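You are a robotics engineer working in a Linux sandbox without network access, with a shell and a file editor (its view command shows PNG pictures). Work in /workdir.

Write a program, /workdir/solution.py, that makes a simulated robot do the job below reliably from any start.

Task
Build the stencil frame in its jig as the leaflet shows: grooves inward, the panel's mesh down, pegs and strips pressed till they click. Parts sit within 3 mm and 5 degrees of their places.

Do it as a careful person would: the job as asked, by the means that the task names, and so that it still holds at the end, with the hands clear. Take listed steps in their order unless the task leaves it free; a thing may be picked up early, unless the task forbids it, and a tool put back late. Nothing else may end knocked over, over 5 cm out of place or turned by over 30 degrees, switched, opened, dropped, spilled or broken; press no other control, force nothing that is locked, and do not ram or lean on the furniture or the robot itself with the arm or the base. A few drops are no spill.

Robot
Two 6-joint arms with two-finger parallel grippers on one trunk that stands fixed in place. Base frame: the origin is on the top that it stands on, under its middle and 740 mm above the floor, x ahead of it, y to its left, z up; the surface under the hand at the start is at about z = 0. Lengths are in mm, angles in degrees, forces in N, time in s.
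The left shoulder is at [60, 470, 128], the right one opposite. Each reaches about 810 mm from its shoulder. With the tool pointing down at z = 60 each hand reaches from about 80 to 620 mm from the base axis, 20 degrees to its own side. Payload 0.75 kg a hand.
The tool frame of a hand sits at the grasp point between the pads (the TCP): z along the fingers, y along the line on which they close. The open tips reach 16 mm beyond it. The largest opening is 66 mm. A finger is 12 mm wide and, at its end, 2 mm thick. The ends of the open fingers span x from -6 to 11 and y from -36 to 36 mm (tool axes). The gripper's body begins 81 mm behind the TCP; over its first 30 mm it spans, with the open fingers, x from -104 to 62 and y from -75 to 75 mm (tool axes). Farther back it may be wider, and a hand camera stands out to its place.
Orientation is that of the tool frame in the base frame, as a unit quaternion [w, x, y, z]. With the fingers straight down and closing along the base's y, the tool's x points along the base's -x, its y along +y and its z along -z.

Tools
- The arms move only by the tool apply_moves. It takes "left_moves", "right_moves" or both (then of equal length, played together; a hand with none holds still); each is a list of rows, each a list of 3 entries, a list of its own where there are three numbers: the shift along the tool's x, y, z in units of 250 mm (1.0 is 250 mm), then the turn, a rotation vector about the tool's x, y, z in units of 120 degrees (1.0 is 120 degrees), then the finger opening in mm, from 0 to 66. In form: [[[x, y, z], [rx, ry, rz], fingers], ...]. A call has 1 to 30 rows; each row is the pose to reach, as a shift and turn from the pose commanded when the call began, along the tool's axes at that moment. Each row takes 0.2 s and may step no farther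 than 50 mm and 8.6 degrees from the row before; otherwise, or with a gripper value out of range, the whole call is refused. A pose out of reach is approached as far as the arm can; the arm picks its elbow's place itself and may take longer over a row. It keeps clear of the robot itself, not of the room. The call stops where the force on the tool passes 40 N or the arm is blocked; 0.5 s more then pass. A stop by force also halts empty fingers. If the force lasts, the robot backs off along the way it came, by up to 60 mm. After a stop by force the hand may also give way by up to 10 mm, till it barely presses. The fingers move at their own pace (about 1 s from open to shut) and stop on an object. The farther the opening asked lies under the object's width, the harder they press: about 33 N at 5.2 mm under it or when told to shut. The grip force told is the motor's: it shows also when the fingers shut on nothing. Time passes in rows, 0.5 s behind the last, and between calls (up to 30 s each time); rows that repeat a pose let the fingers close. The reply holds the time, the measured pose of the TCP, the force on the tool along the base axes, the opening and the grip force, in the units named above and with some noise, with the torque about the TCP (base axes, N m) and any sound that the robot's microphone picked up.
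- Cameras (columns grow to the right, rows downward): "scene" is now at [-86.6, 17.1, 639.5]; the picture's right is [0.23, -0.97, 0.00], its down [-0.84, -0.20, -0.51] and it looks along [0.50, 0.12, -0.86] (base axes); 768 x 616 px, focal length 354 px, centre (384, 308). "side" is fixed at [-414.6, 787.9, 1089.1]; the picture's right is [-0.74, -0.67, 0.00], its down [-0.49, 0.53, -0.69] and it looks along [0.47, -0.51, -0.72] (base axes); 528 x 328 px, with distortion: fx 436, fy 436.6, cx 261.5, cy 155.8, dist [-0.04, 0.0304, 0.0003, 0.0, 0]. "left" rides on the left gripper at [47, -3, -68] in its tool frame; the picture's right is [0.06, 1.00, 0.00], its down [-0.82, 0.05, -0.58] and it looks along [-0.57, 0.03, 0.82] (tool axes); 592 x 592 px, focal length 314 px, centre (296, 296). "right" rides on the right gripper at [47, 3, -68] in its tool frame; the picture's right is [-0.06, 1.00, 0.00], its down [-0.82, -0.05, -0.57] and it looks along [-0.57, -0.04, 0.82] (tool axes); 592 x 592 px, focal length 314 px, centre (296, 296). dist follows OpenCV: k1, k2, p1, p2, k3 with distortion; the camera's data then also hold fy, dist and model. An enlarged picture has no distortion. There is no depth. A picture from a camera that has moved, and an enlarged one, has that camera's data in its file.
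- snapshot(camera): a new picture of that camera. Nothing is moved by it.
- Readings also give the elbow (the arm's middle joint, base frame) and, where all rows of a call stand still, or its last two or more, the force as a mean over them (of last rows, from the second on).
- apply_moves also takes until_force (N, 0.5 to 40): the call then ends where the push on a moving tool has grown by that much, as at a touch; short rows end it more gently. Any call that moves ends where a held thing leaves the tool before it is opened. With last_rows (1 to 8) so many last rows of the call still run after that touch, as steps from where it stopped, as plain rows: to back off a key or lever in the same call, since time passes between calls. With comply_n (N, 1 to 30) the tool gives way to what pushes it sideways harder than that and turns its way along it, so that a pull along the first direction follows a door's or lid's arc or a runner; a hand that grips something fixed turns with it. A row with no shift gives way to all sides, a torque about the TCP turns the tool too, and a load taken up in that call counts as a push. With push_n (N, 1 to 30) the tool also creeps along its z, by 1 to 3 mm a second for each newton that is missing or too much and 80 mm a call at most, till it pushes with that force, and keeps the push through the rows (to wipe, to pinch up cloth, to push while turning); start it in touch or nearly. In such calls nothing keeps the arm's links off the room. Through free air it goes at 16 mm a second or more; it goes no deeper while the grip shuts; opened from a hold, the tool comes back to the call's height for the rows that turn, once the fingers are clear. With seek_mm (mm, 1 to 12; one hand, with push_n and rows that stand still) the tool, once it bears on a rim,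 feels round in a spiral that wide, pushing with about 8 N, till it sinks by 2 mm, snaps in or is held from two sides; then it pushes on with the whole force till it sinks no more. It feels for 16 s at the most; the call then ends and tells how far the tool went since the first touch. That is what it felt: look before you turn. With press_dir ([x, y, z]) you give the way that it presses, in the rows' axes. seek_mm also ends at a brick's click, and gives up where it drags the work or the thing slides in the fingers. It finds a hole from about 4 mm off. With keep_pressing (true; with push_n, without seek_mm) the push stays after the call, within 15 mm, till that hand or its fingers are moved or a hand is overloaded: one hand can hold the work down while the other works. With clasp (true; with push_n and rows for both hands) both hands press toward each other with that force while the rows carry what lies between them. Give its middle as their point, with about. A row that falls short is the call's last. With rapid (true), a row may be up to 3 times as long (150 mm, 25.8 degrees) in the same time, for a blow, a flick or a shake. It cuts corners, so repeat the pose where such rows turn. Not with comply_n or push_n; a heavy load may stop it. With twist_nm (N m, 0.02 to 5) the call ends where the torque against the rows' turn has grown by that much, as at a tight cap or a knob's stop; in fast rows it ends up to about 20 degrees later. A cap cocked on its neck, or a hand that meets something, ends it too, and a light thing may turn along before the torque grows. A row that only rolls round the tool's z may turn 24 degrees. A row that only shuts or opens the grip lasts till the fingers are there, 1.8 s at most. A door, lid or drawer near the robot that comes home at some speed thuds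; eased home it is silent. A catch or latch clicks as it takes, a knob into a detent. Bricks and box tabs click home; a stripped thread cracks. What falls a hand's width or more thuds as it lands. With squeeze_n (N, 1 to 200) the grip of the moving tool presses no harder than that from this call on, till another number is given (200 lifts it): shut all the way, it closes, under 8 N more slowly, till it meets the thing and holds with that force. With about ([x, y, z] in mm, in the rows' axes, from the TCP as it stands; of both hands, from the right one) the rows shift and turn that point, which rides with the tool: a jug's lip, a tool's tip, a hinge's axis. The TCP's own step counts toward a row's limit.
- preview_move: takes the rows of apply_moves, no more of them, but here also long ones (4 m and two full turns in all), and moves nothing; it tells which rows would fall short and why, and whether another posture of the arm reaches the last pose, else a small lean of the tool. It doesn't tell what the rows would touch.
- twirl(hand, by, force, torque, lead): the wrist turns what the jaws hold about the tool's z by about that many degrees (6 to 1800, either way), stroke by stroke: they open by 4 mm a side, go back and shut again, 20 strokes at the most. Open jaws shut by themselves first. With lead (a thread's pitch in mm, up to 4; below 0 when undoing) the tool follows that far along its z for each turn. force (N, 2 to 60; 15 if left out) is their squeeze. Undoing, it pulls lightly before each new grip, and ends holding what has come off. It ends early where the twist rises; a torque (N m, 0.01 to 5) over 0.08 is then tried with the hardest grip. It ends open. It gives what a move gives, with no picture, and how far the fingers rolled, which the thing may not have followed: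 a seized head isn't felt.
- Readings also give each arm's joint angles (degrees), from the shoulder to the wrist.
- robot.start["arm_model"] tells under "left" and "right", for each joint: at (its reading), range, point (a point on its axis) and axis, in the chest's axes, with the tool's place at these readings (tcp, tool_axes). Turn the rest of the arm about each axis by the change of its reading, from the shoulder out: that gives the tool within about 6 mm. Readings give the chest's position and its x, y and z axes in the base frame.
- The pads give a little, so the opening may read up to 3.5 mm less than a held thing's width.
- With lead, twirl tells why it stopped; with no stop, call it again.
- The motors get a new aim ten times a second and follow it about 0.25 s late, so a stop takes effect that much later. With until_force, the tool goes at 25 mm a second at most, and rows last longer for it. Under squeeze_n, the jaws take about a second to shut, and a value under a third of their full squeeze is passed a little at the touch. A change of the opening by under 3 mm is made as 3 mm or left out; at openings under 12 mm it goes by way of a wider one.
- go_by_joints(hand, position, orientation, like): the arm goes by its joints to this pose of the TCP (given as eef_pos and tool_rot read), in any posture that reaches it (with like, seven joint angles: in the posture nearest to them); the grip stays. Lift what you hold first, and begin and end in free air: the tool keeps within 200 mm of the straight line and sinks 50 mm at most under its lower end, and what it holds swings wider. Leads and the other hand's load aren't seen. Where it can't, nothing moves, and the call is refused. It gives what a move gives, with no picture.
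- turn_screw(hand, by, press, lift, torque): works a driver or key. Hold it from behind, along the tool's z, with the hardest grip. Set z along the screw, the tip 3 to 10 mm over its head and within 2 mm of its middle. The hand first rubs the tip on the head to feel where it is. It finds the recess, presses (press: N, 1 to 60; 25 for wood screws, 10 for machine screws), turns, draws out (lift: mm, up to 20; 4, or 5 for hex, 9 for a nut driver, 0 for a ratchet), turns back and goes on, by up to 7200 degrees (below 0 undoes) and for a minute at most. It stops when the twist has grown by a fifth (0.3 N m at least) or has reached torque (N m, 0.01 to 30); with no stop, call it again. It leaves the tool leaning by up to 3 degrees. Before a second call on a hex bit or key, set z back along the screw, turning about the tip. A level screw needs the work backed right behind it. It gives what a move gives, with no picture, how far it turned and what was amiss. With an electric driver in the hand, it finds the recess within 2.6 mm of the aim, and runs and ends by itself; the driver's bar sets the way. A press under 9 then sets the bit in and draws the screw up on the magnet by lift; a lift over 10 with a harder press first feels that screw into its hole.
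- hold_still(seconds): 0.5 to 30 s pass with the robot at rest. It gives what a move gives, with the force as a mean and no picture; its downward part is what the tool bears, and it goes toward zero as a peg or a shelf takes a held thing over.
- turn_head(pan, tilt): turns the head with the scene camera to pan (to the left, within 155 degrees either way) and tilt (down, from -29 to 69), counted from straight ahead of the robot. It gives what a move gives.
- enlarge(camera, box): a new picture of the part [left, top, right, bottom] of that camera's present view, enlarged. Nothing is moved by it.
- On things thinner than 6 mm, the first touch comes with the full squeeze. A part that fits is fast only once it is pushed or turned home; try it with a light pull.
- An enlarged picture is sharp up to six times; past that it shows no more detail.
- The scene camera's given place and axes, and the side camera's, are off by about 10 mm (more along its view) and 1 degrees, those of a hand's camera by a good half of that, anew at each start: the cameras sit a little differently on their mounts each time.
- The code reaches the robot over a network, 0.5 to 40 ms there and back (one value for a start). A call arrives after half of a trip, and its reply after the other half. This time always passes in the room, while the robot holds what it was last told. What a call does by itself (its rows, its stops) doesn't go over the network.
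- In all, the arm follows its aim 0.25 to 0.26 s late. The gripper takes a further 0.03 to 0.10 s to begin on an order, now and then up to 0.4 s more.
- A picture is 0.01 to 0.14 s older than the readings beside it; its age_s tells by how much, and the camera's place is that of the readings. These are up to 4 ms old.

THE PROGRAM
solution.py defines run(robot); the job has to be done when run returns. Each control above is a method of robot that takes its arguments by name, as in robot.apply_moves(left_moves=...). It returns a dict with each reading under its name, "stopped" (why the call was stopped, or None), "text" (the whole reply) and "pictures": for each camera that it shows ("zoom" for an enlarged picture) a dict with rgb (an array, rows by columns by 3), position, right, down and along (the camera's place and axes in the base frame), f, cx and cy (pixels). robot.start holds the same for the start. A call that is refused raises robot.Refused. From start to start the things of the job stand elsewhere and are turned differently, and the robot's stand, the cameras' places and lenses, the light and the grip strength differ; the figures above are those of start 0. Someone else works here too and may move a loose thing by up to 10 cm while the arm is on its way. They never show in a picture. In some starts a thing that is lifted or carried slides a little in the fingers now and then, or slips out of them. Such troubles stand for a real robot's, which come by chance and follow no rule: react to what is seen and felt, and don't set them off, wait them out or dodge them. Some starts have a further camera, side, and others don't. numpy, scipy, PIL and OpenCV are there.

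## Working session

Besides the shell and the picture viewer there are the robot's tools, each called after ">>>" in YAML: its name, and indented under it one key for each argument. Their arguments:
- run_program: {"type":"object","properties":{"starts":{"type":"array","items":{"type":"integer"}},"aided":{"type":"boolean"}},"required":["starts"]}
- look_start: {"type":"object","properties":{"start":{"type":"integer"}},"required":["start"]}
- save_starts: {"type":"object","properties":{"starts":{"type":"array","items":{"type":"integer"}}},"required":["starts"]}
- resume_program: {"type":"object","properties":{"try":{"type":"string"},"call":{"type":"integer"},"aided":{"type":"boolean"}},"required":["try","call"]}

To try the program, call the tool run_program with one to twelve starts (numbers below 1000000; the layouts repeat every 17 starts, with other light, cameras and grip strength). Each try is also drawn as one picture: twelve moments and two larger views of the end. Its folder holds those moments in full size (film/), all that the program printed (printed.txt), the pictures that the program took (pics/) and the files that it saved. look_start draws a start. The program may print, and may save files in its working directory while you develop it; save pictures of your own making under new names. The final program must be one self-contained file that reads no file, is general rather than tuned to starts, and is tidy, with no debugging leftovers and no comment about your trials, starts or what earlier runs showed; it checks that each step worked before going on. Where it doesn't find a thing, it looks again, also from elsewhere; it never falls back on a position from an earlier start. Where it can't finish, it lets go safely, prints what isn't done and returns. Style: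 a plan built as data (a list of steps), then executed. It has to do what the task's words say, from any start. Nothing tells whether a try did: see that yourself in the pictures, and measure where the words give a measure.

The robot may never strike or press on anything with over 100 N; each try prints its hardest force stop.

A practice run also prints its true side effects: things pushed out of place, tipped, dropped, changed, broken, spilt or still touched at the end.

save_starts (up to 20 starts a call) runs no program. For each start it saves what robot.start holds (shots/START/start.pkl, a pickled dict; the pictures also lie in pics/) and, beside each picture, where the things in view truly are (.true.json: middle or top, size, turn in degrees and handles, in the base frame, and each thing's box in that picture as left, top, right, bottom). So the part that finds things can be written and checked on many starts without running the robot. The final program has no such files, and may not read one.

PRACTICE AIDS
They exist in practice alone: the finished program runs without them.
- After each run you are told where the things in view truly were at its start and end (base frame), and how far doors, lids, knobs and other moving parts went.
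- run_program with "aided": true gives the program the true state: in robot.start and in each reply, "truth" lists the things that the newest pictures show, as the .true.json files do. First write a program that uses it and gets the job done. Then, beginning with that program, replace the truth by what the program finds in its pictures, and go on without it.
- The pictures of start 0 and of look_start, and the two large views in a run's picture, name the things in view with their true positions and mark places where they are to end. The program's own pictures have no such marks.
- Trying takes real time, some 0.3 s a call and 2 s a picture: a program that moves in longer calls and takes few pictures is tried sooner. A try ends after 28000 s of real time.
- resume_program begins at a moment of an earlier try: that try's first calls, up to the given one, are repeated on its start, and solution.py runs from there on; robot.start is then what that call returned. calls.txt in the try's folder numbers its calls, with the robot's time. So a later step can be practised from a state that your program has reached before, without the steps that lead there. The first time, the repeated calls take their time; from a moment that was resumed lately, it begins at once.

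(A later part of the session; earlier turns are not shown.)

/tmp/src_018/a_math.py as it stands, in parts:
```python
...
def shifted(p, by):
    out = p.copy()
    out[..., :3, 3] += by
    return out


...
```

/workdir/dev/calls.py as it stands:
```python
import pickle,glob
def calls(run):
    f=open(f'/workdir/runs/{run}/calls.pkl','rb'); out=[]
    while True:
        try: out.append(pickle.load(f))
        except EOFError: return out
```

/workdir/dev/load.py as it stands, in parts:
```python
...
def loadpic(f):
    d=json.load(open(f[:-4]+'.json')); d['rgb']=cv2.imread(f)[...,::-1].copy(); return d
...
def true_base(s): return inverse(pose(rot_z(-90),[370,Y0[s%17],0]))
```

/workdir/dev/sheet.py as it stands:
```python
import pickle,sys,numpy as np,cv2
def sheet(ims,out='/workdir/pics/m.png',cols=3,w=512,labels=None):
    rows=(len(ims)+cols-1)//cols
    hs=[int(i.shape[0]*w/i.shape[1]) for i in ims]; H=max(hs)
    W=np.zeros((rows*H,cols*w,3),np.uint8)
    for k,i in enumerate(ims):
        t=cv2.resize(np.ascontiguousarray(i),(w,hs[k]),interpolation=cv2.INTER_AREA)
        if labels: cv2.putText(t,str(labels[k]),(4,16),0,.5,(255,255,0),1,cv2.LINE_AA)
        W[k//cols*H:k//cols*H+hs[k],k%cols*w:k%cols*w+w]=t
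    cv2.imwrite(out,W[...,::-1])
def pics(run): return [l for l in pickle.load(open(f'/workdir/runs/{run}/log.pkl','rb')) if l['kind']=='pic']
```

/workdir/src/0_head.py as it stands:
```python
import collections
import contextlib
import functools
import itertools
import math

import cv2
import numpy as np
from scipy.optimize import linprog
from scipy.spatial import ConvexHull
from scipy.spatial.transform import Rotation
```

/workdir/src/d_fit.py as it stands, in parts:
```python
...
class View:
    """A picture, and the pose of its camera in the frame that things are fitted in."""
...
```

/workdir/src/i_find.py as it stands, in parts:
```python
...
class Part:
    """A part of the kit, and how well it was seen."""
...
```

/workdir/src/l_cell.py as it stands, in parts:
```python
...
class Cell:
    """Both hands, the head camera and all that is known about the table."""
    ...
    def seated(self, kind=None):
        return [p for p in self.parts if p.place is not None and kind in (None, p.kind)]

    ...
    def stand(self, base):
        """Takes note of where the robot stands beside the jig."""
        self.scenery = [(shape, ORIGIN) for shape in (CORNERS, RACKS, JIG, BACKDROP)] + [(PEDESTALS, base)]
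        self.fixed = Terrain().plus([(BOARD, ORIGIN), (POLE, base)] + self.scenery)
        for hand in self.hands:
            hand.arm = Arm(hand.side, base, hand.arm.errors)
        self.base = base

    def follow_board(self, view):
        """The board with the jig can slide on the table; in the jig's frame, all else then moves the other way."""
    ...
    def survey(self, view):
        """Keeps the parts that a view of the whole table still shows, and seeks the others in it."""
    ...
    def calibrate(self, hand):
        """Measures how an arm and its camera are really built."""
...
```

```bash
cd /workdir && cat > dev/t_cal.py <<'EOF'
import sys; sys.path.insert(0,'/workdir/dev')
import load; from load import *
from calls import calls
G=load._G; G['say']=lambda *a:print(*a,end=' ')
L=pickle.load(open('/workdir/dev/layouts.pkl','rb'))
for run,name,k0 in (('018_start3','right',0),('018_start3','right',9),('018_start3','right',18),('018_start13','left',0),('018_start0','left',0),('018_start6','right',0)):
    s=int(run.split('start')[1]); fs=sorted(glob.glob(f'/workdir/runs/{run}/pics/*_{name}.png'),key=lambda f:int(os.path.basename(f).split('_')[0]))[1:][k0:k0+9]
    class R:
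        start=calls(run)[0][2]
        def snapshot(s,camera): return {'pictures':{camera:loadpic(fs.pop(0))}}
    c=Cell(R()); c.stand(shifted(true_base(s),(5,-7,0))); c.parts=[Part(k,a) for k,a in L[s]]; c.travel=c.park=lambda *a:0
    t=time.time(); h=c.hands[name=='right']
    try: c.calibrate(h)
    except Trouble as e: print(e)
    print(run,round(time.time()-t),h.arm.errors[:9].round(1))
EOF
cat > /tmp/t.py <<'EOF'
import sys; sys.path.insert(0,'/workdir/dev')
import load; from load import *
from calls import calls
G=load._G; G['say']=lambda *a:print(*a) if 'there' not in a[0] else 0
for run in ('018_start0','018_start6'):
    V=pickle.load(open(f'/workdir/dev/heads_{run}.pkl','rb'))
    class R: start=calls(run)[0][2]
    for rgb,f,cen,cam,tint,parts,base in V[1:]:
        c=Cell(R()); c.stand(base); c.head=cam; c.head_tint=tint
        for k,a,pl,hm in parts: p=Part(k,a); p.place,p.home=pl,hm; c.parts.append(p)
        v=View(dict(rgb=rgb,f=f,cx=cen[0]+.5,cy=cen[1]+.5,right=cam[:3,0],down=cam[:3,1],along=cam[:3,2],position=cam[:3,3]),cam,tint=tint)
        t=time.time(); c.follow_board(v); c.survey(v); print(round(time.time()-t))
        c.parts=[]; t=time.time(); c.survey(v); print('from nothing',round(time.time()-t),[(p.kind,p.place) for p in c.seated()])
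EOF
export OMP_NUM_THREADS=1; (python3 dev/t_cal.py > /tmp/a.txt 2>&1 & python3 /tmp/t.py > /tmp/b.txt 2>&1; wait); sed 's/ *calibrated [a-z]*//g' /tmp/a.txt | cut -c1-200; cut -c1-420 /tmp/b.txt
```

```text
 6 8 8 8 018_start3 11 [  0.1   0.4  -0.1  -2.8  -5.    1.9  -8.1 -10.6  -0.7]
 3 7 8 8 018_start3 17 [ 0.1  0.4 -0.  -2.8 -4.9  1.9 -8.9 -9.6 -1.2]
 6 9 8 8 018_start3 11 [  0.1   0.5  -0.1  -2.8  -5.1   1.9  -6.7 -11.7   1.4]
 8 9 9 9 018_start13 12 [-0.2 -0.3 -0.2  3.6  0.  -1.  -3.   5.8  0.1]
 9 9 9 9 018_start0 11 [-0.1  0.2  0.   1.1  0.5 -2.2 -4.2  8.3  0.1]
 6 9 9 9 018_start6 11 [-0.2 -0.1 -0.5  2.5 -1.4  0.8 -3.3 -0.2 -0.3]
    board 0.8413283482369054 [0.9  2.63 0.37]
  survey 6 [('panel', [-356, 130, 19], 0.0), ('strip', [355, 19, 20], 0.0), ('strip', [235, -75, 20], 0.0), ('strip', [408, -199, 9], 0.0), ('strip', [297, 227, 8], 0.0), ('strip', [235, -30, 22], 0.0), ('peg', [429, -127, 18], 0.0), ('strip', [446, -24, 15], 0.44), ('peg', [369, -76, 27], 0.64)]
4
  survey 1 [('long bar', [0, 78, 38], 0.56), ('short bar', [113, 1, 33], 0.89), ('short bar', [-113, -2, 33], 0.71), ('panel', [-356, 130, 19], 0.7), ('strip', [355, 19, 20], 0.92), ('strip', [409, -209, 9], 0.8), ('strip', [235, -77, 23], 0.79), ('strip', [297, 227, 8], 0.67), ('strip', [446, -24, 15], 0.44), ('strip', [235, -30, 23], 0.8), ('peg', [429, -127, 17], 0.72), ('peg', [369, -76, 27], 0.64)]
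from nothing 10 [('long bar', 1)]
    board 0.8776738212045428 [0.13 0.03 0.  ]
  survey 7 [('panel', [-332, 133, 19], 0.0), ('strip', [235, 19, 20], 0.0), ('strip', [230, -232, 8], 0.0), ('strip', [375, -94, 16], 0.0), ('strip', [257, -95, 15], 0.0), ('strip', [467, -170, 9], 0.0), ('strip', [408, -44, 17], 0.0), ('peg', [-288, -27, 23], 0.0)]
2
  survey 0 [('long bar', [-2, -85, 36], 0.63), ('long bar', [-1, 81, 36], 0.57), ('short bar', [-114, -3, 34], 0.8), ('short bar', [112, 0, 33], 0.79), ('panel', [-332, 133, 19], 0.79), ('strip', [235, 19, 20], 0.93), ('strip', [230, -232, 8], 0.89), ('strip', [375, -94, 16], 0.8), ('strip', [467, -170, 9], 0.71), ('strip', [256, -96, 16], 0.64), ('strip', [408, -44, 17], 0.51), ('peg', [-287, -21, 16], 0.7)]
from nothing 9 []
    board 0.7584676620433307 [-0.84 -0.22 -0.03]
  survey 8 [('strip', [235, 19, 20], 0.0), ('strip', [229, -233, 8], 0.0), ('strip', [375, -94, 16], 0.0), ('strip', [466, -171, 9], 0.0), ('strip', [408, -44, 17], 0.0), ('strip', [256, -95, 17], 0.55)]
2
  survey 0 [('long bar', [0, -83, 31], 0.7), ('long bar', [-1, -89, 41], 0.57), ('short bar', [112, -6, 35], 0.67), ('short bar', [44, 76, 40], 0.5), ('strip', [234, 19, 20], 0.94), ('strip', [229, -232, 8], 0.89), ('strip', [375, -94, 16], 0.8), ('strip', [467, -171, 9], 0.71), ('strip', [256, -95, 17], 0.55), ('strip', [407, -44, 17], 0.65)]
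from nothing 8 []
```

```bash
cd /workdir && ls && wc -l src/*.py && cat dev/build.py && cat exp/log.py && cat dev/dry.py
```

```text
dev
exp
pics
runs
shots
solution.py
src
start0
    11 src/0_head.py
    88 src/a_math.py
   113 src/b_shape.py
    99 src/c_parts.py
   209 src/d_fit.py
   101 src/e_arm.py
    68 src/f_terrain.py
   183 src/g_hand.py
    90 src/h_survey.py
   252 src/i_find.py
   111 src/j_room.py
   194 src/k_grasp.py
   267 src/l_cell.py
   108 src/m_plan.py
   135 src/n_watch.py
   304 src/o_skill.py
    82 src/p_job.py
  2415 total
import glob,sys
extra=sys.argv[1:]
head=open('/workdir/src/0_head.py').read()
body=[open(f).read().strip('\n') for f in sorted(glob.glob('/workdir/src/*.py'))[1:]]
txt=head.strip('\n')+'\n\n\n'+'\n\n\n'.join(body)+'\n'
for e in extra: txt+='\n\n'+open(e).read()
open('/workdir/solution.py','w').write(txt); print(len(txt.splitlines()),'lines')
import pickle as _pickle, time as _time, traceback as _traceback
np.set_printoptions(precision=2, suppress=True, linewidth=190)
_OUT = [None]
def say(*a):
    if _OUT[0] is None: _OUT[0] = open('out.txt', 'w')
    print(*[round(float(x), 2) if isinstance(x, (float, np.floating)) else x for x in a], file=_OUT[0], flush=True)
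class _Logged:
    def __init__(s, r):
        s.r = r; s.start = r.start; s.Refused = r.Refused; s.n = 0; s.f = open('calls.pkl', 'wb'); s.clock = 0; s.put('start', {}, r.start)
    def put(s, name, kw, rep):
        if isinstance(rep, dict):
            s.clock = rep.get('clock', s.clock)
            rep = dict(rep, pictures={k: dict(p, rgb=cv2.imencode('.png', p['rgb'])[1] if name == 'start' else None) for k, p in (rep.get('pictures') or {}).items()})
        _pickle.dump((name, kw, rep), s.f); s.f.flush()
    def __getattr__(s, name):
        def call(**kw):
            try: rep = getattr(s.r, name)(**kw)
            except s.Refused as e: s.put(name, kw, str(e)); say('REFUSED', name, e); raise
            s.n += 1; s.put(name, kw, rep)
            if rep.get('stopped'): say('  STOP', s.n, rep['stopped'][:95])
            if rep.get('heard'): say('  HEARD', s.n, rep['heard'])
            return rep
        return call
ROBOT = [None]
def _wrap(f):
    def run(robot):
        ROBOT[0] = r = _Logged(robot); t = _time.time()
        try: f(r)
        except BaseException: say(_traceback.format_exc())
        say('END calls', r.n, 'clock', r.clock, 'wall', _time.time() - t, 'cpu', _time.process_time())
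    return run
_SHOWN = [0]
def show(traces):
    _SHOWN[0] += 1; ims = []
    for v in dict.fromkeys(t.view for t in traces):
        im = (255 * (v.rgb / 255.) ** .7).astype(np.uint8)
        for t in traces:
            if t.count and t.view is v:
                for p, q in zip(t.pixel, t.match(np.zeros(t.count), .3)[2]): cv2.circle(im, tuple((p * 16).round().astype(int).tolist()), 14, (0, 255, 0) if q > .3 else (255, 0, 0), -1, cv2.LINE_AA, 4)
        ims.append(cv2.resize(im, (592 * im.shape[1] // im.shape[0], 592)))
    cv2.imwrite(f'fit{_SHOWN[0]:03d}.jpg', np.hstack(ims)[..., ::-1])
    return f'#{_SHOWN[0]}@{ROBOT[0].n}'
def blame(e):
    return [(f.name, f.lineno) for f in _traceback.extract_tb(e.__traceback__)[1:]] if isinstance(e, Trouble) else _traceback.format_exc()
run = _wrap(run)
"""Dry run: ideal arms, blank pictures, vision returns its guess."""
import sys; sys.path.insert(0,'/workdir/dev')
import load, traceback
from load import *
G=load._G
L=pickle.load(open('/workdir/dev/layouts.pkl','rb')); start0=pickle.load(open('/workdir/shots/0/start.pkl','rb'))
V='-v' in sys.argv
G['say']=lambda *a: print(*[round(float(x),2) if isinstance(x,(float,np.floating)) else x for x in a]) if V else None
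G['show']=lambda t:''
class Fake:
    Refused=RuntimeError
    def __init__(s):
        s.start=start0; s.n=0; s.rows=0; s.pics=0; s.arms={'left':Arm(1),'right':Arm(-1)}; s.open={'left':66,'right':66}; s.width={'left':0,'right':0}; s.cmd={}; s.q={}
    def reply(s):
        r={'stopped':None,'text':'','sound':''}
        for h in s.cell.hands:
            t=h.nominal.tool(s.q[h.name]); n=h.name
            r.update({n+'_joint angles':np.insert(s.q[n]*h.signs,2,0),n+'_eef_pos':t[:3,3],n+'_tool_rot':np.roll(Rotation.from_matrix(t[:3,:3]).as_quat(),1),n+'_grip_width':s.open[n],n+'_grasp_force':0,n+'_ft_force':0})
        return r
    def move(s,n,t):
        h=s.cell.hands[n=='right']; c=h.nominal.joints(t); assert np.isfinite(c).all(),'unreachable'
        s.cmd[n]=t; lo,hi=c+h.trail(c,1),c+h.trail(c,-1); s.q[n]=np.clip(s.q[n],lo,hi)
    def go_by_joints(s,hand,position,orientation,like): s.move(hand,pose(Rotation.from_quat(np.roll(orientation,-1)).as_matrix(),position)); s.n+=1; return s.reply()
    def apply_moves(s,**k):
        s.n+=1
        for key,rows in k.items():
            n=key[:-6]; c=last=s.cmd[n]; s.rows+=len(rows)
            for a,b,o in rows:
                t=c@pose(turn(np.array(b)*120),np.array(a)*250); d=gap(last,t); assert norm(d[:3])<50 and norm(d[3:])<8.6 and type(o) is float; last=t; s.move(n,t)
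                if o>s.width[n]: s.width[n]=0
                s.open[n]=max(o,s.width[n])
        return s.reply()
    def snapshot(s,camera,box=None):
        s.pics+=1; h=s.cell.hands[camera=='right']; t=h.nominal.tool(s.q[camera])@h.nominal.mount
        return {'pictures':{'zoom' if box else camera:dict(rgb=np.zeros((592,592,3),np.uint8),f=314*(2 if box else 1),cx=296,cy=296,position=t[:3,3],right=t[:3,0],down=t[:3,1],along=t[:3,2])}}
    enlarge=snapshot
def fake(s):
    r=Fake(); r.clock=0; c=r.cell=Cell(r); base=c.base=true_base(s); c.calibrated=c.hands
    c.scenery=[(x,ORIGIN) for x in (CORNERS,RACKS,JIG,BACKDROP)]+[(PEDESTALS,base)]
    c.fixed=Terrain().plus([(BOARD,ORIGIN),(POLE,base)]+c.scenery)
    for h in c.hands: h.arm=Arm(h.side,base); h.q=r.q[h.name]=c.parked(h)
    for h in c.hands: h.anchor(c.parked(h))
    c.parts=[Part(k,a) for k,a in L[s]]; return c,r
G['blame']=lambda e:[(f.name,f.lineno) for f in traceback.extract_tb(e.__traceback__)[1:]] if isinstance(e,Trouble) else traceback.format_exc()
G['say']=lambda *a: print(*[round(float(x),2) if isinstance(x,(float,np.floating)) else x for x in a]) if V or a[0]=='TROUBLE' else None
Cell.head_view=lambda c:[c.park(h) for h in c.hands]
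G['search']=lambda *a:[]
_bear=Hand.bear_down
def bear(h,tool,point,forces,lowest):
    z=_bear(h,tool,point,forces,lowest); h.clicked=h.held is None; return z
Hand.bear_down=bear
G['support']=lambda *a:.9
G['rated']=lambda kind,guess,*a,**k: Part(kind,guess,.9,100)
if '-f' in sys.argv:
    Look.fit=lambda s,guess,pivot,doubt,reach,held:(.9,guess,[v.camera for v in s.views],[b.pose for b in s.bars])
    G['fit_pose']=lambda *a:(0,0)
Cell.sight=lambda *a:True
_close=G['close_on']
def close_on(hand,part,hold): hand.robot.width[hand.name]=hold.width; _close(hand,part,hold)
G['close_on']=close_on
if __name__=='__main__':
  for s in [int(a) for a in sys.argv[1:] if a[0]!='-'] or range(17):
    c,r=fake(s); t0=time.time()
    if '-d' in sys.argv:
        _bring=G.setdefault('_bring',G['bring']); seen=set()
        def flaky(cell,part):
            if id(part) not in seen: seen.add(id(part)); raise Trouble('test')
            _bring(cell,part)
        G['bring']=flaky
    plan=build_plan(c); execute(c,plan); print([p.name for p in plan if not p.done()],end=' ')
    print(s,'calls',r.n,'rows',r.rows,'pics',r.pics,'cpu',round(time.time()-t0),flush=True)
```

```bash
cd /workdir; ls dev exp; ls runs 2>/dev/null | tail
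```

```text
dev:
__pycache__
armdata.pkl
armdata.py
armfit.py
armfit2.py
build.py
calls.py
drift.py
dry.py
fits.py
geom.py
geomfit.py
heads_018_start0.pkl
heads_018_start6.pkl
kin0.py
layouts.pkl
load.py
mkcells.py
panelrect.pkl
play.py
plot.py
replay.py
sheet.py
station.pkl
stats.py
stiff.py
sub.py
t_cal.py
t_plan.py
t_survey.py

exp:
e1.py
e2.py
log.py
servo.py
steps.py
016_start6
017_start2
017_start3
017_start6
018_start0
018_start1
018_start13
018_start2
018_start3
018_start6
```

```bash
cd /workdir && cat src/l_cell.py
```

```text
# ---------------------------------------------------------------- the robot and what it knows

IN_ITS_PLACE = {False: (3, 3, 0.2, 0.2, 0.2, 2), True: (1, 1, 4, 2, 2, 1)}      # how far off a large and a small part may be


class Cell:
    """Both hands, the head camera and all that is known about the table."""

    def __init__(self, robot):
        self.robot = robot
        self.hands = [Hand(robot, name) for name in ('left', 'right')]
        self.parts = []
        self.phantoms = []          # parts that were not found again from close by
        self.mishaps = []           # where things went wrong
        self.base = None            # the poses of the robot's base and of its head camera in the jig's frame
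        self.head = None
        self.calibrated = []
        self.inspected = False
        self.rng = np.random.default_rng(1)

    def other(self, hand):
        return self.hands[hand is self.hands[0]]

    # -- what is where

    def lying(self, but=None):
        return [p for p in self.parts if p is not but and all(p is not h.held for h in self.hands)]

    def loose(self, kind=None):
        return [p for p in self.lying() if p.place is None and kind in (None, p.kind)]

    def seated(self, kind=None):
        return [p for p in self.parts if p.place is not None and kind in (None, p.kind)]

    def fast(self, part):
        """Whether a part has clicked, or is held by one that has."""
        return part.place is not None and any(p.home and (p is part or part.kind not in SMALL and part.touches(p, 3)) for p in self.parts)

    def unseat(self, part):
        """Counts a part as loose again, and with it those that rest on it."""
        for above in self.seated():
            if ORDER.index(above.kind) > ORDER.index(part.kind) and above.touches(part, 3) and not self.fast(above):
                self.unseat(above)
        part.place = None

    def bodies(self, but=None):
        return self.scenery + [p.body for p in self.lying(but)]

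    def room(self, but=None):
        return Room(self.fixed.plus(p.body for p in self.lying(but)))

    def ground(self, but=None):
        """What loose parts may lie on."""
        bodies = [p.body for p in self.lying(but) if p.place is not None or p.kind not in SMALL]
        return Terrain().plus([(shape, ORIGIN) for shape in STATION] + bodies).grown(-3)

    def mishaps_near(self, part):
        return sum(norm(point - part.pose[:3, 3]) < 20 for point in self.mishaps)

    # -- getting about

    @staticmethod
    def parked(hand):
        return hand.nominal.joints(pose(rot_z(15 * hand.side) @ DOWN, (311, 537 * hand.side, 300)))

    def beside(self, hand):
        """The other hand's gripper and load."""
        other = self.other(hand)
        return other.gripper() + ([(other.held.shape, other.tool @ inverse(other.grip))] if other.held else [])

    def travel(self, hand, goal, rest=0):
        """Takes a hand to a posture, clear of the table, the other hand and its load; higher if it meets something."""
        if joint_room(goal) < -3:
            raise Trouble(f'the {hand.name} arm cannot reach there')
        detours = [hand.nominal.joints(pose(rot_z(-50 * hand.side) @ DOWN, (280, 230 * hand.side, 280))), self.parked(hand)]
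        for least_lift in (0, 35, 70):
            hand.make_sure()
            rows = route(hand, goal, self.room(), self.beside(hand), detours, least_lift)
            if rows is None:
                break
            if hand.follow(rows, rest) and np.abs(hand.q - goal).max() < 4:
                return
            hand.sure = False
        raise Trouble(f'the {hand.name} arm found no clear way')

    def park(self, hand):
        if np.abs(hand.q - self.parked(hand)).max() > 4:
            self.travel(hand, self.parked(hand))

    def outlooks(self, hand, marks, nearest, farthest, upward=0.0):
        """Postures, well over the table, whose camera has one of some marks in the middle of its view or so far up in it."""
        room, reach = self.room(), self.rng.uniform(nearest, farthest, 1500)
        tools = np.array([pose(turn(np.r_[self.rng.normal(0, 24, 2), 0]) @ rot_z(self.rng.uniform(0, 360)) @ DOWN) for _ in reach])
        cameras = tools @ hand.arm.mount
        sight = cameras[:, :3, :3] @ unit((0, -upward, 1))
        tools = shifted(tools, self.rng.choice(marks, len(reach)) - cameras[:, :3, 3] - sight * reach[:, None])
        postures = hand.arm.joints(tools)
        good = np.flatnonzero((joint_room(postures) > 8) & (sight[:, 2] < -0.6))
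        good = good[(room.for_fingers(tools[good], WIDE, 45) > 55) & (room.for_arm(hand.arm, postures[good]) > 70)
                    & (room.wider(45).clearance(carry(tools[good], PALM_SKIN)) > 40)]
        return postures[good], reach[good], -sight[good, 2]

    # -- looking over the table

    def head_picture(self):
        """An enlarged picture of the part of the head camera's view that shows the table."""
        low, high = np.clip([self.table_pixels.min(0), self.table_pixels.max(0)], 0, self.head_size)
        counts = np.ceil((high - low) / self.head_size * 3.6).astype(int)
        tile = np.ceil(self.head_size * ((high - low + 4 * counts) / counts / self.head_size).max())
        xs, ys = (np.linspace(a, b - side, n).clip(0, size - side) for a, b, side, n, size in zip(low, high, tile, counts, self.head_size))
        boxes = [np.r_[x, y, (x, y) + tile].astype(int).tolist() for y in ys for x in xs]
        return stitched([self.robot.enlarge(camera='scene', box=box)['pictures']['zoom'] for box in boxes])

    def head_view(self):
        for hand in self.hands:
            self.park(hand)
        view = View(self.head_picture(), self.head, tint=self.head_tint)
        self.follow_board(view)
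        return view

    def stand(self, base):
        """Takes note of where the robot stands beside the jig."""
        self.scenery = [(shape, ORIGIN) for shape in (CORNERS, RACKS, JIG, BACKDROP)] + [(PEDESTALS, base)]
        self.fixed = Terrain().plus([(BOARD, ORIGIN), (POLE, base)] + self.scenery)
        for hand in self.hands:
            hand.arm = Arm(hand.side, base, hand.arm.errors)
        self.base = base

    def follow_board(self, view):
        """The board with the jig can slide on the table; in the jig's frame, all else then moves the other way."""
        for reach in (14, 3):
            view.camera, _, traces = fit_camera(view, [p.body for p in self.lying()], reach, (15, 15, 0.01, 0.01, 0.01, 2))
        move = view.camera @ inverse(self.head)
        say('    board', support(traces, 1.0), gap(ORIGIN, move)[[0, 1, 5]])
        if support(traces, 1.0) > 0.3 and norm(carry(move, JIG.box) - JIG.box, axis=1).max() > 0.8:
            self.head = view.camera
            self.stand(move @ self.base)
            for hand in self.hands:
                hand.sightings = [(q, move @ camera, covariance) for q, camera, covariance in hand.sightings]
            for part in self.loose():
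                if (np.abs(part.pose[:2, 3]) > BOARD.high[:2]).any():
                    part.pose = move @ part.pose
        view.camera = self.head

    def find_jig(self):
        """Takes the arms out of the view, and finds the jig and the parts."""
        for hand in self.hands:
            hand.anchor(self.parked(hand))
        for pan, tilt in ((0, 52), (0, 44), (20, 52), (-20, 52)):
            self.robot.turn_head(pan=pan, tilt=tilt)
            whole = View(self.robot.snapshot(camera='scene')['pictures']['scene'])
            self.head_size = whole.size
            self.table_pixels = whole.pixels([(x, y, 20) for x, y in ((40, 430), (200, 660), (750, 660)) for y in (y, -y)])
            picture = self.head_picture()
            station = find_station(picture)
            if station:
                break
        else:
            raise Trouble('the jig is not to be seen')
        base, camera = station
        self.head_tint = colour_cast([View(picture, camera)])
        self.head = fit_camera(View(picture, camera, tint=self.head_tint), [], 1.5)[0]
        self.stand(base)
        self.survey(View(picture, self.head, tint=self.head_tint))

    def still_there(self, part, view):
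        """Whether a view shows a part where it is thought to be."""
        bodies = self.bodies(part)
        if part.place is None:
            again = or_freely(rated(part.kind, part.pose, [view], bodies, 2, self.ground(part)), part.pose, [view], bodies, 2)
        else:
            again = rated(part.kind, part.pose, [view], bodies, 2, sigma=IN_ITS_PLACE[part.kind in SMALL])
        say('    there', part.kind, part.place, again.score, gap(part.pose, again.pose))
        return again.score > 0.8 * SURE[part.kind] and norm(gap(again.pose, part.pose)[:3]) < 5.5

    def open_places(self, kind):
        """The places for a kind of part that are empty and ready for it."""
        ready = all(len(self.seated(k)) == KIT[k] for k in MADE_BY[kind])
        return [i for i in range(KIT[kind]) if ready and all(p.place != i for p in self.seated(kind))]

    def take_in(self, part):
        """Adds a part that has been found; as seated, if it lies in a place."""
        for index, turned in itertools.product(self.open_places(part.kind), alike(part.kind)):
            place = PLACES[part.kind][index] @ turned
            aside, height = off_place(part.shape, part.pose, place)
            if part.pose[2, 2] > 0.996 and (aside < 4.5 and height < 10 if part.kind in SMALL else aside < 2.5 and height < 3.5):
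                part.place = index
                part.pose = nudged(place, gap(place, part.pose) * ((0, 0, 1, 0, 0, 0) if part.kind in SMALL else (1, 1, 0, 0, 0, 1)))
                break
        self.parts.append(part)

    def survey(self, view):
        """Keeps the parts that a view of the whole table still shows, and seeks the others in it."""
        for part in [p for p in self.parts if not self.fast(p) and not self.still_there(p, view)]:
            self.unseat(part)
            self.parts.remove(part)
        for kinds in (BARS + ('panel',), ('strip',), ('peg',)):
            for kind, index in [(k, i) for k in kinds if k in SMALL for i in self.open_places(k)]:
                part = rated(kind, shifted(PLACES[kind][index], 3 * UP), [view], self.bodies(), 3, sigma=IN_ITS_PLACE[True])
                if part.score > 0.45 and sum(p.kind == kind for p in self.parts) < KIT[kind] and not any(map(part.overlaps, self.parts)):
                    self.take_in(part)
            for part in sorted(search(view, kinds, self.parts, self.ground(), self.scenery, self.phantoms), key=lambda p: ORDER.index(p.kind)):
                self.take_in(part)
        say('  survey', len(self.seated()), [(p.kind, p.pose[:3, 3].round().astype(int).tolist(), round(float(p.score), 2)) for p in self.loose()])

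    def look_around(self, kind):
        """Seeks a part with the hands' cameras, from over every stretch of the table; first where something last went wrong."""
        spots = carry(self.base, [(x, y, 10) for x in (110, 270, 430, 590) for y in np.linspace(-550, 550, 7)])
        last = self.mishaps[-1] if self.mishaps else np.zeros(3)
        for spot in spots[np.argsort(norm(spots - last, axis=1))]:
            hand = min(self.hands, key=lambda h: norm(h.arm.foot[:3, 3] - spot))
            postures, _, steepness = self.outlooks(hand, [spot], 230, 290, 0.4)
            if len(postures):
                self.park(self.other(hand))
                hand.asked = WIDE
                self.travel(hand, postures[np.argmin(np.abs(postures - hand.q).max(1) / 400 - steepness)], 3)
                view = hand.picture()
                self.sight(hand, [view], 3)
                self.parts += search(view, [kind], self.parts, self.ground(), self.scenery)
                say('  around', spot, len(self.loose(kind)))
                if self.loose(kind):
                    return
        raise Trouble(f'a {kind} is nowhere to be seen')

    # -- calibration

    def calibration_postures(self, hand, count):
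        """Postures, as unlike each other as can be, from which the camera sees the jig; the first from afar."""
        marks = np.array([(0, 0, 30), (-hand.side * 110, 70, 30), (-hand.side * 110, -70, 30), (hand.side * 90, 0, 30)])
        postures, reach, steepness = self.outlooks(hand, marks, 190, 340)
        chosen, spread = [postures[np.argmax(reach + 400 * steepness)]], np.array([20, 20, 30, 35, 25, 70])
        while len(chosen) < count:
            chosen.append(postures[norm((postures[:, None] - chosen) / spread, axis=2).min(1).argmax()])
        ordered = [chosen.pop(0)]
        while chosen:
            ordered.append(chosen.pop(np.abs(chosen - ordered[-1]).max(1).argmin()))
        return ordered

    def sight(self, hand, views, reach):
        """Adds what some views show of the station to the hand's calibration, and corrects the views by it."""
        for view in views:
            camera, covariance, traces = fit_camera(view, [p.body for p in self.lying()], reach)
            if support(traces) > 0.42 and sum(t.count for t in traces) > 40:
                hand.sightings.append((view.posture, camera, covariance))
        if hand.sightings:
            hand.arm = calibrated(hand.arm, hand.sightings)
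        for view in views:
            view.camera = hand.arm.tool(view.posture) @ hand.arm.mount

    def calibrate(self, hand):
        """Measures how an arm and its camera are really built."""
        views, hand.sightings = [], []
        for q in self.calibration_postures(hand, 9):
            self.travel(hand, q)
            views.append(hand.picture())
        for reach in (8, 6, 4, 2):
            for view in views if len(hand.sightings) < 5 else ():
                view.camera = aimed(view)
            hand.sightings = []
            self.sight(hand, views, reach)
            say('  calibrated', hand.name, len(hand.sightings))
        if len(hand.sightings) < 6:
            hand.arm = Arm(hand.side, self.base)
            raise Trouble(f'the {hand.name} camera cannot make out the jig')
        hand.tint = colour_cast(views)
        self.calibrated.append(hand)
        self.park(hand)
```

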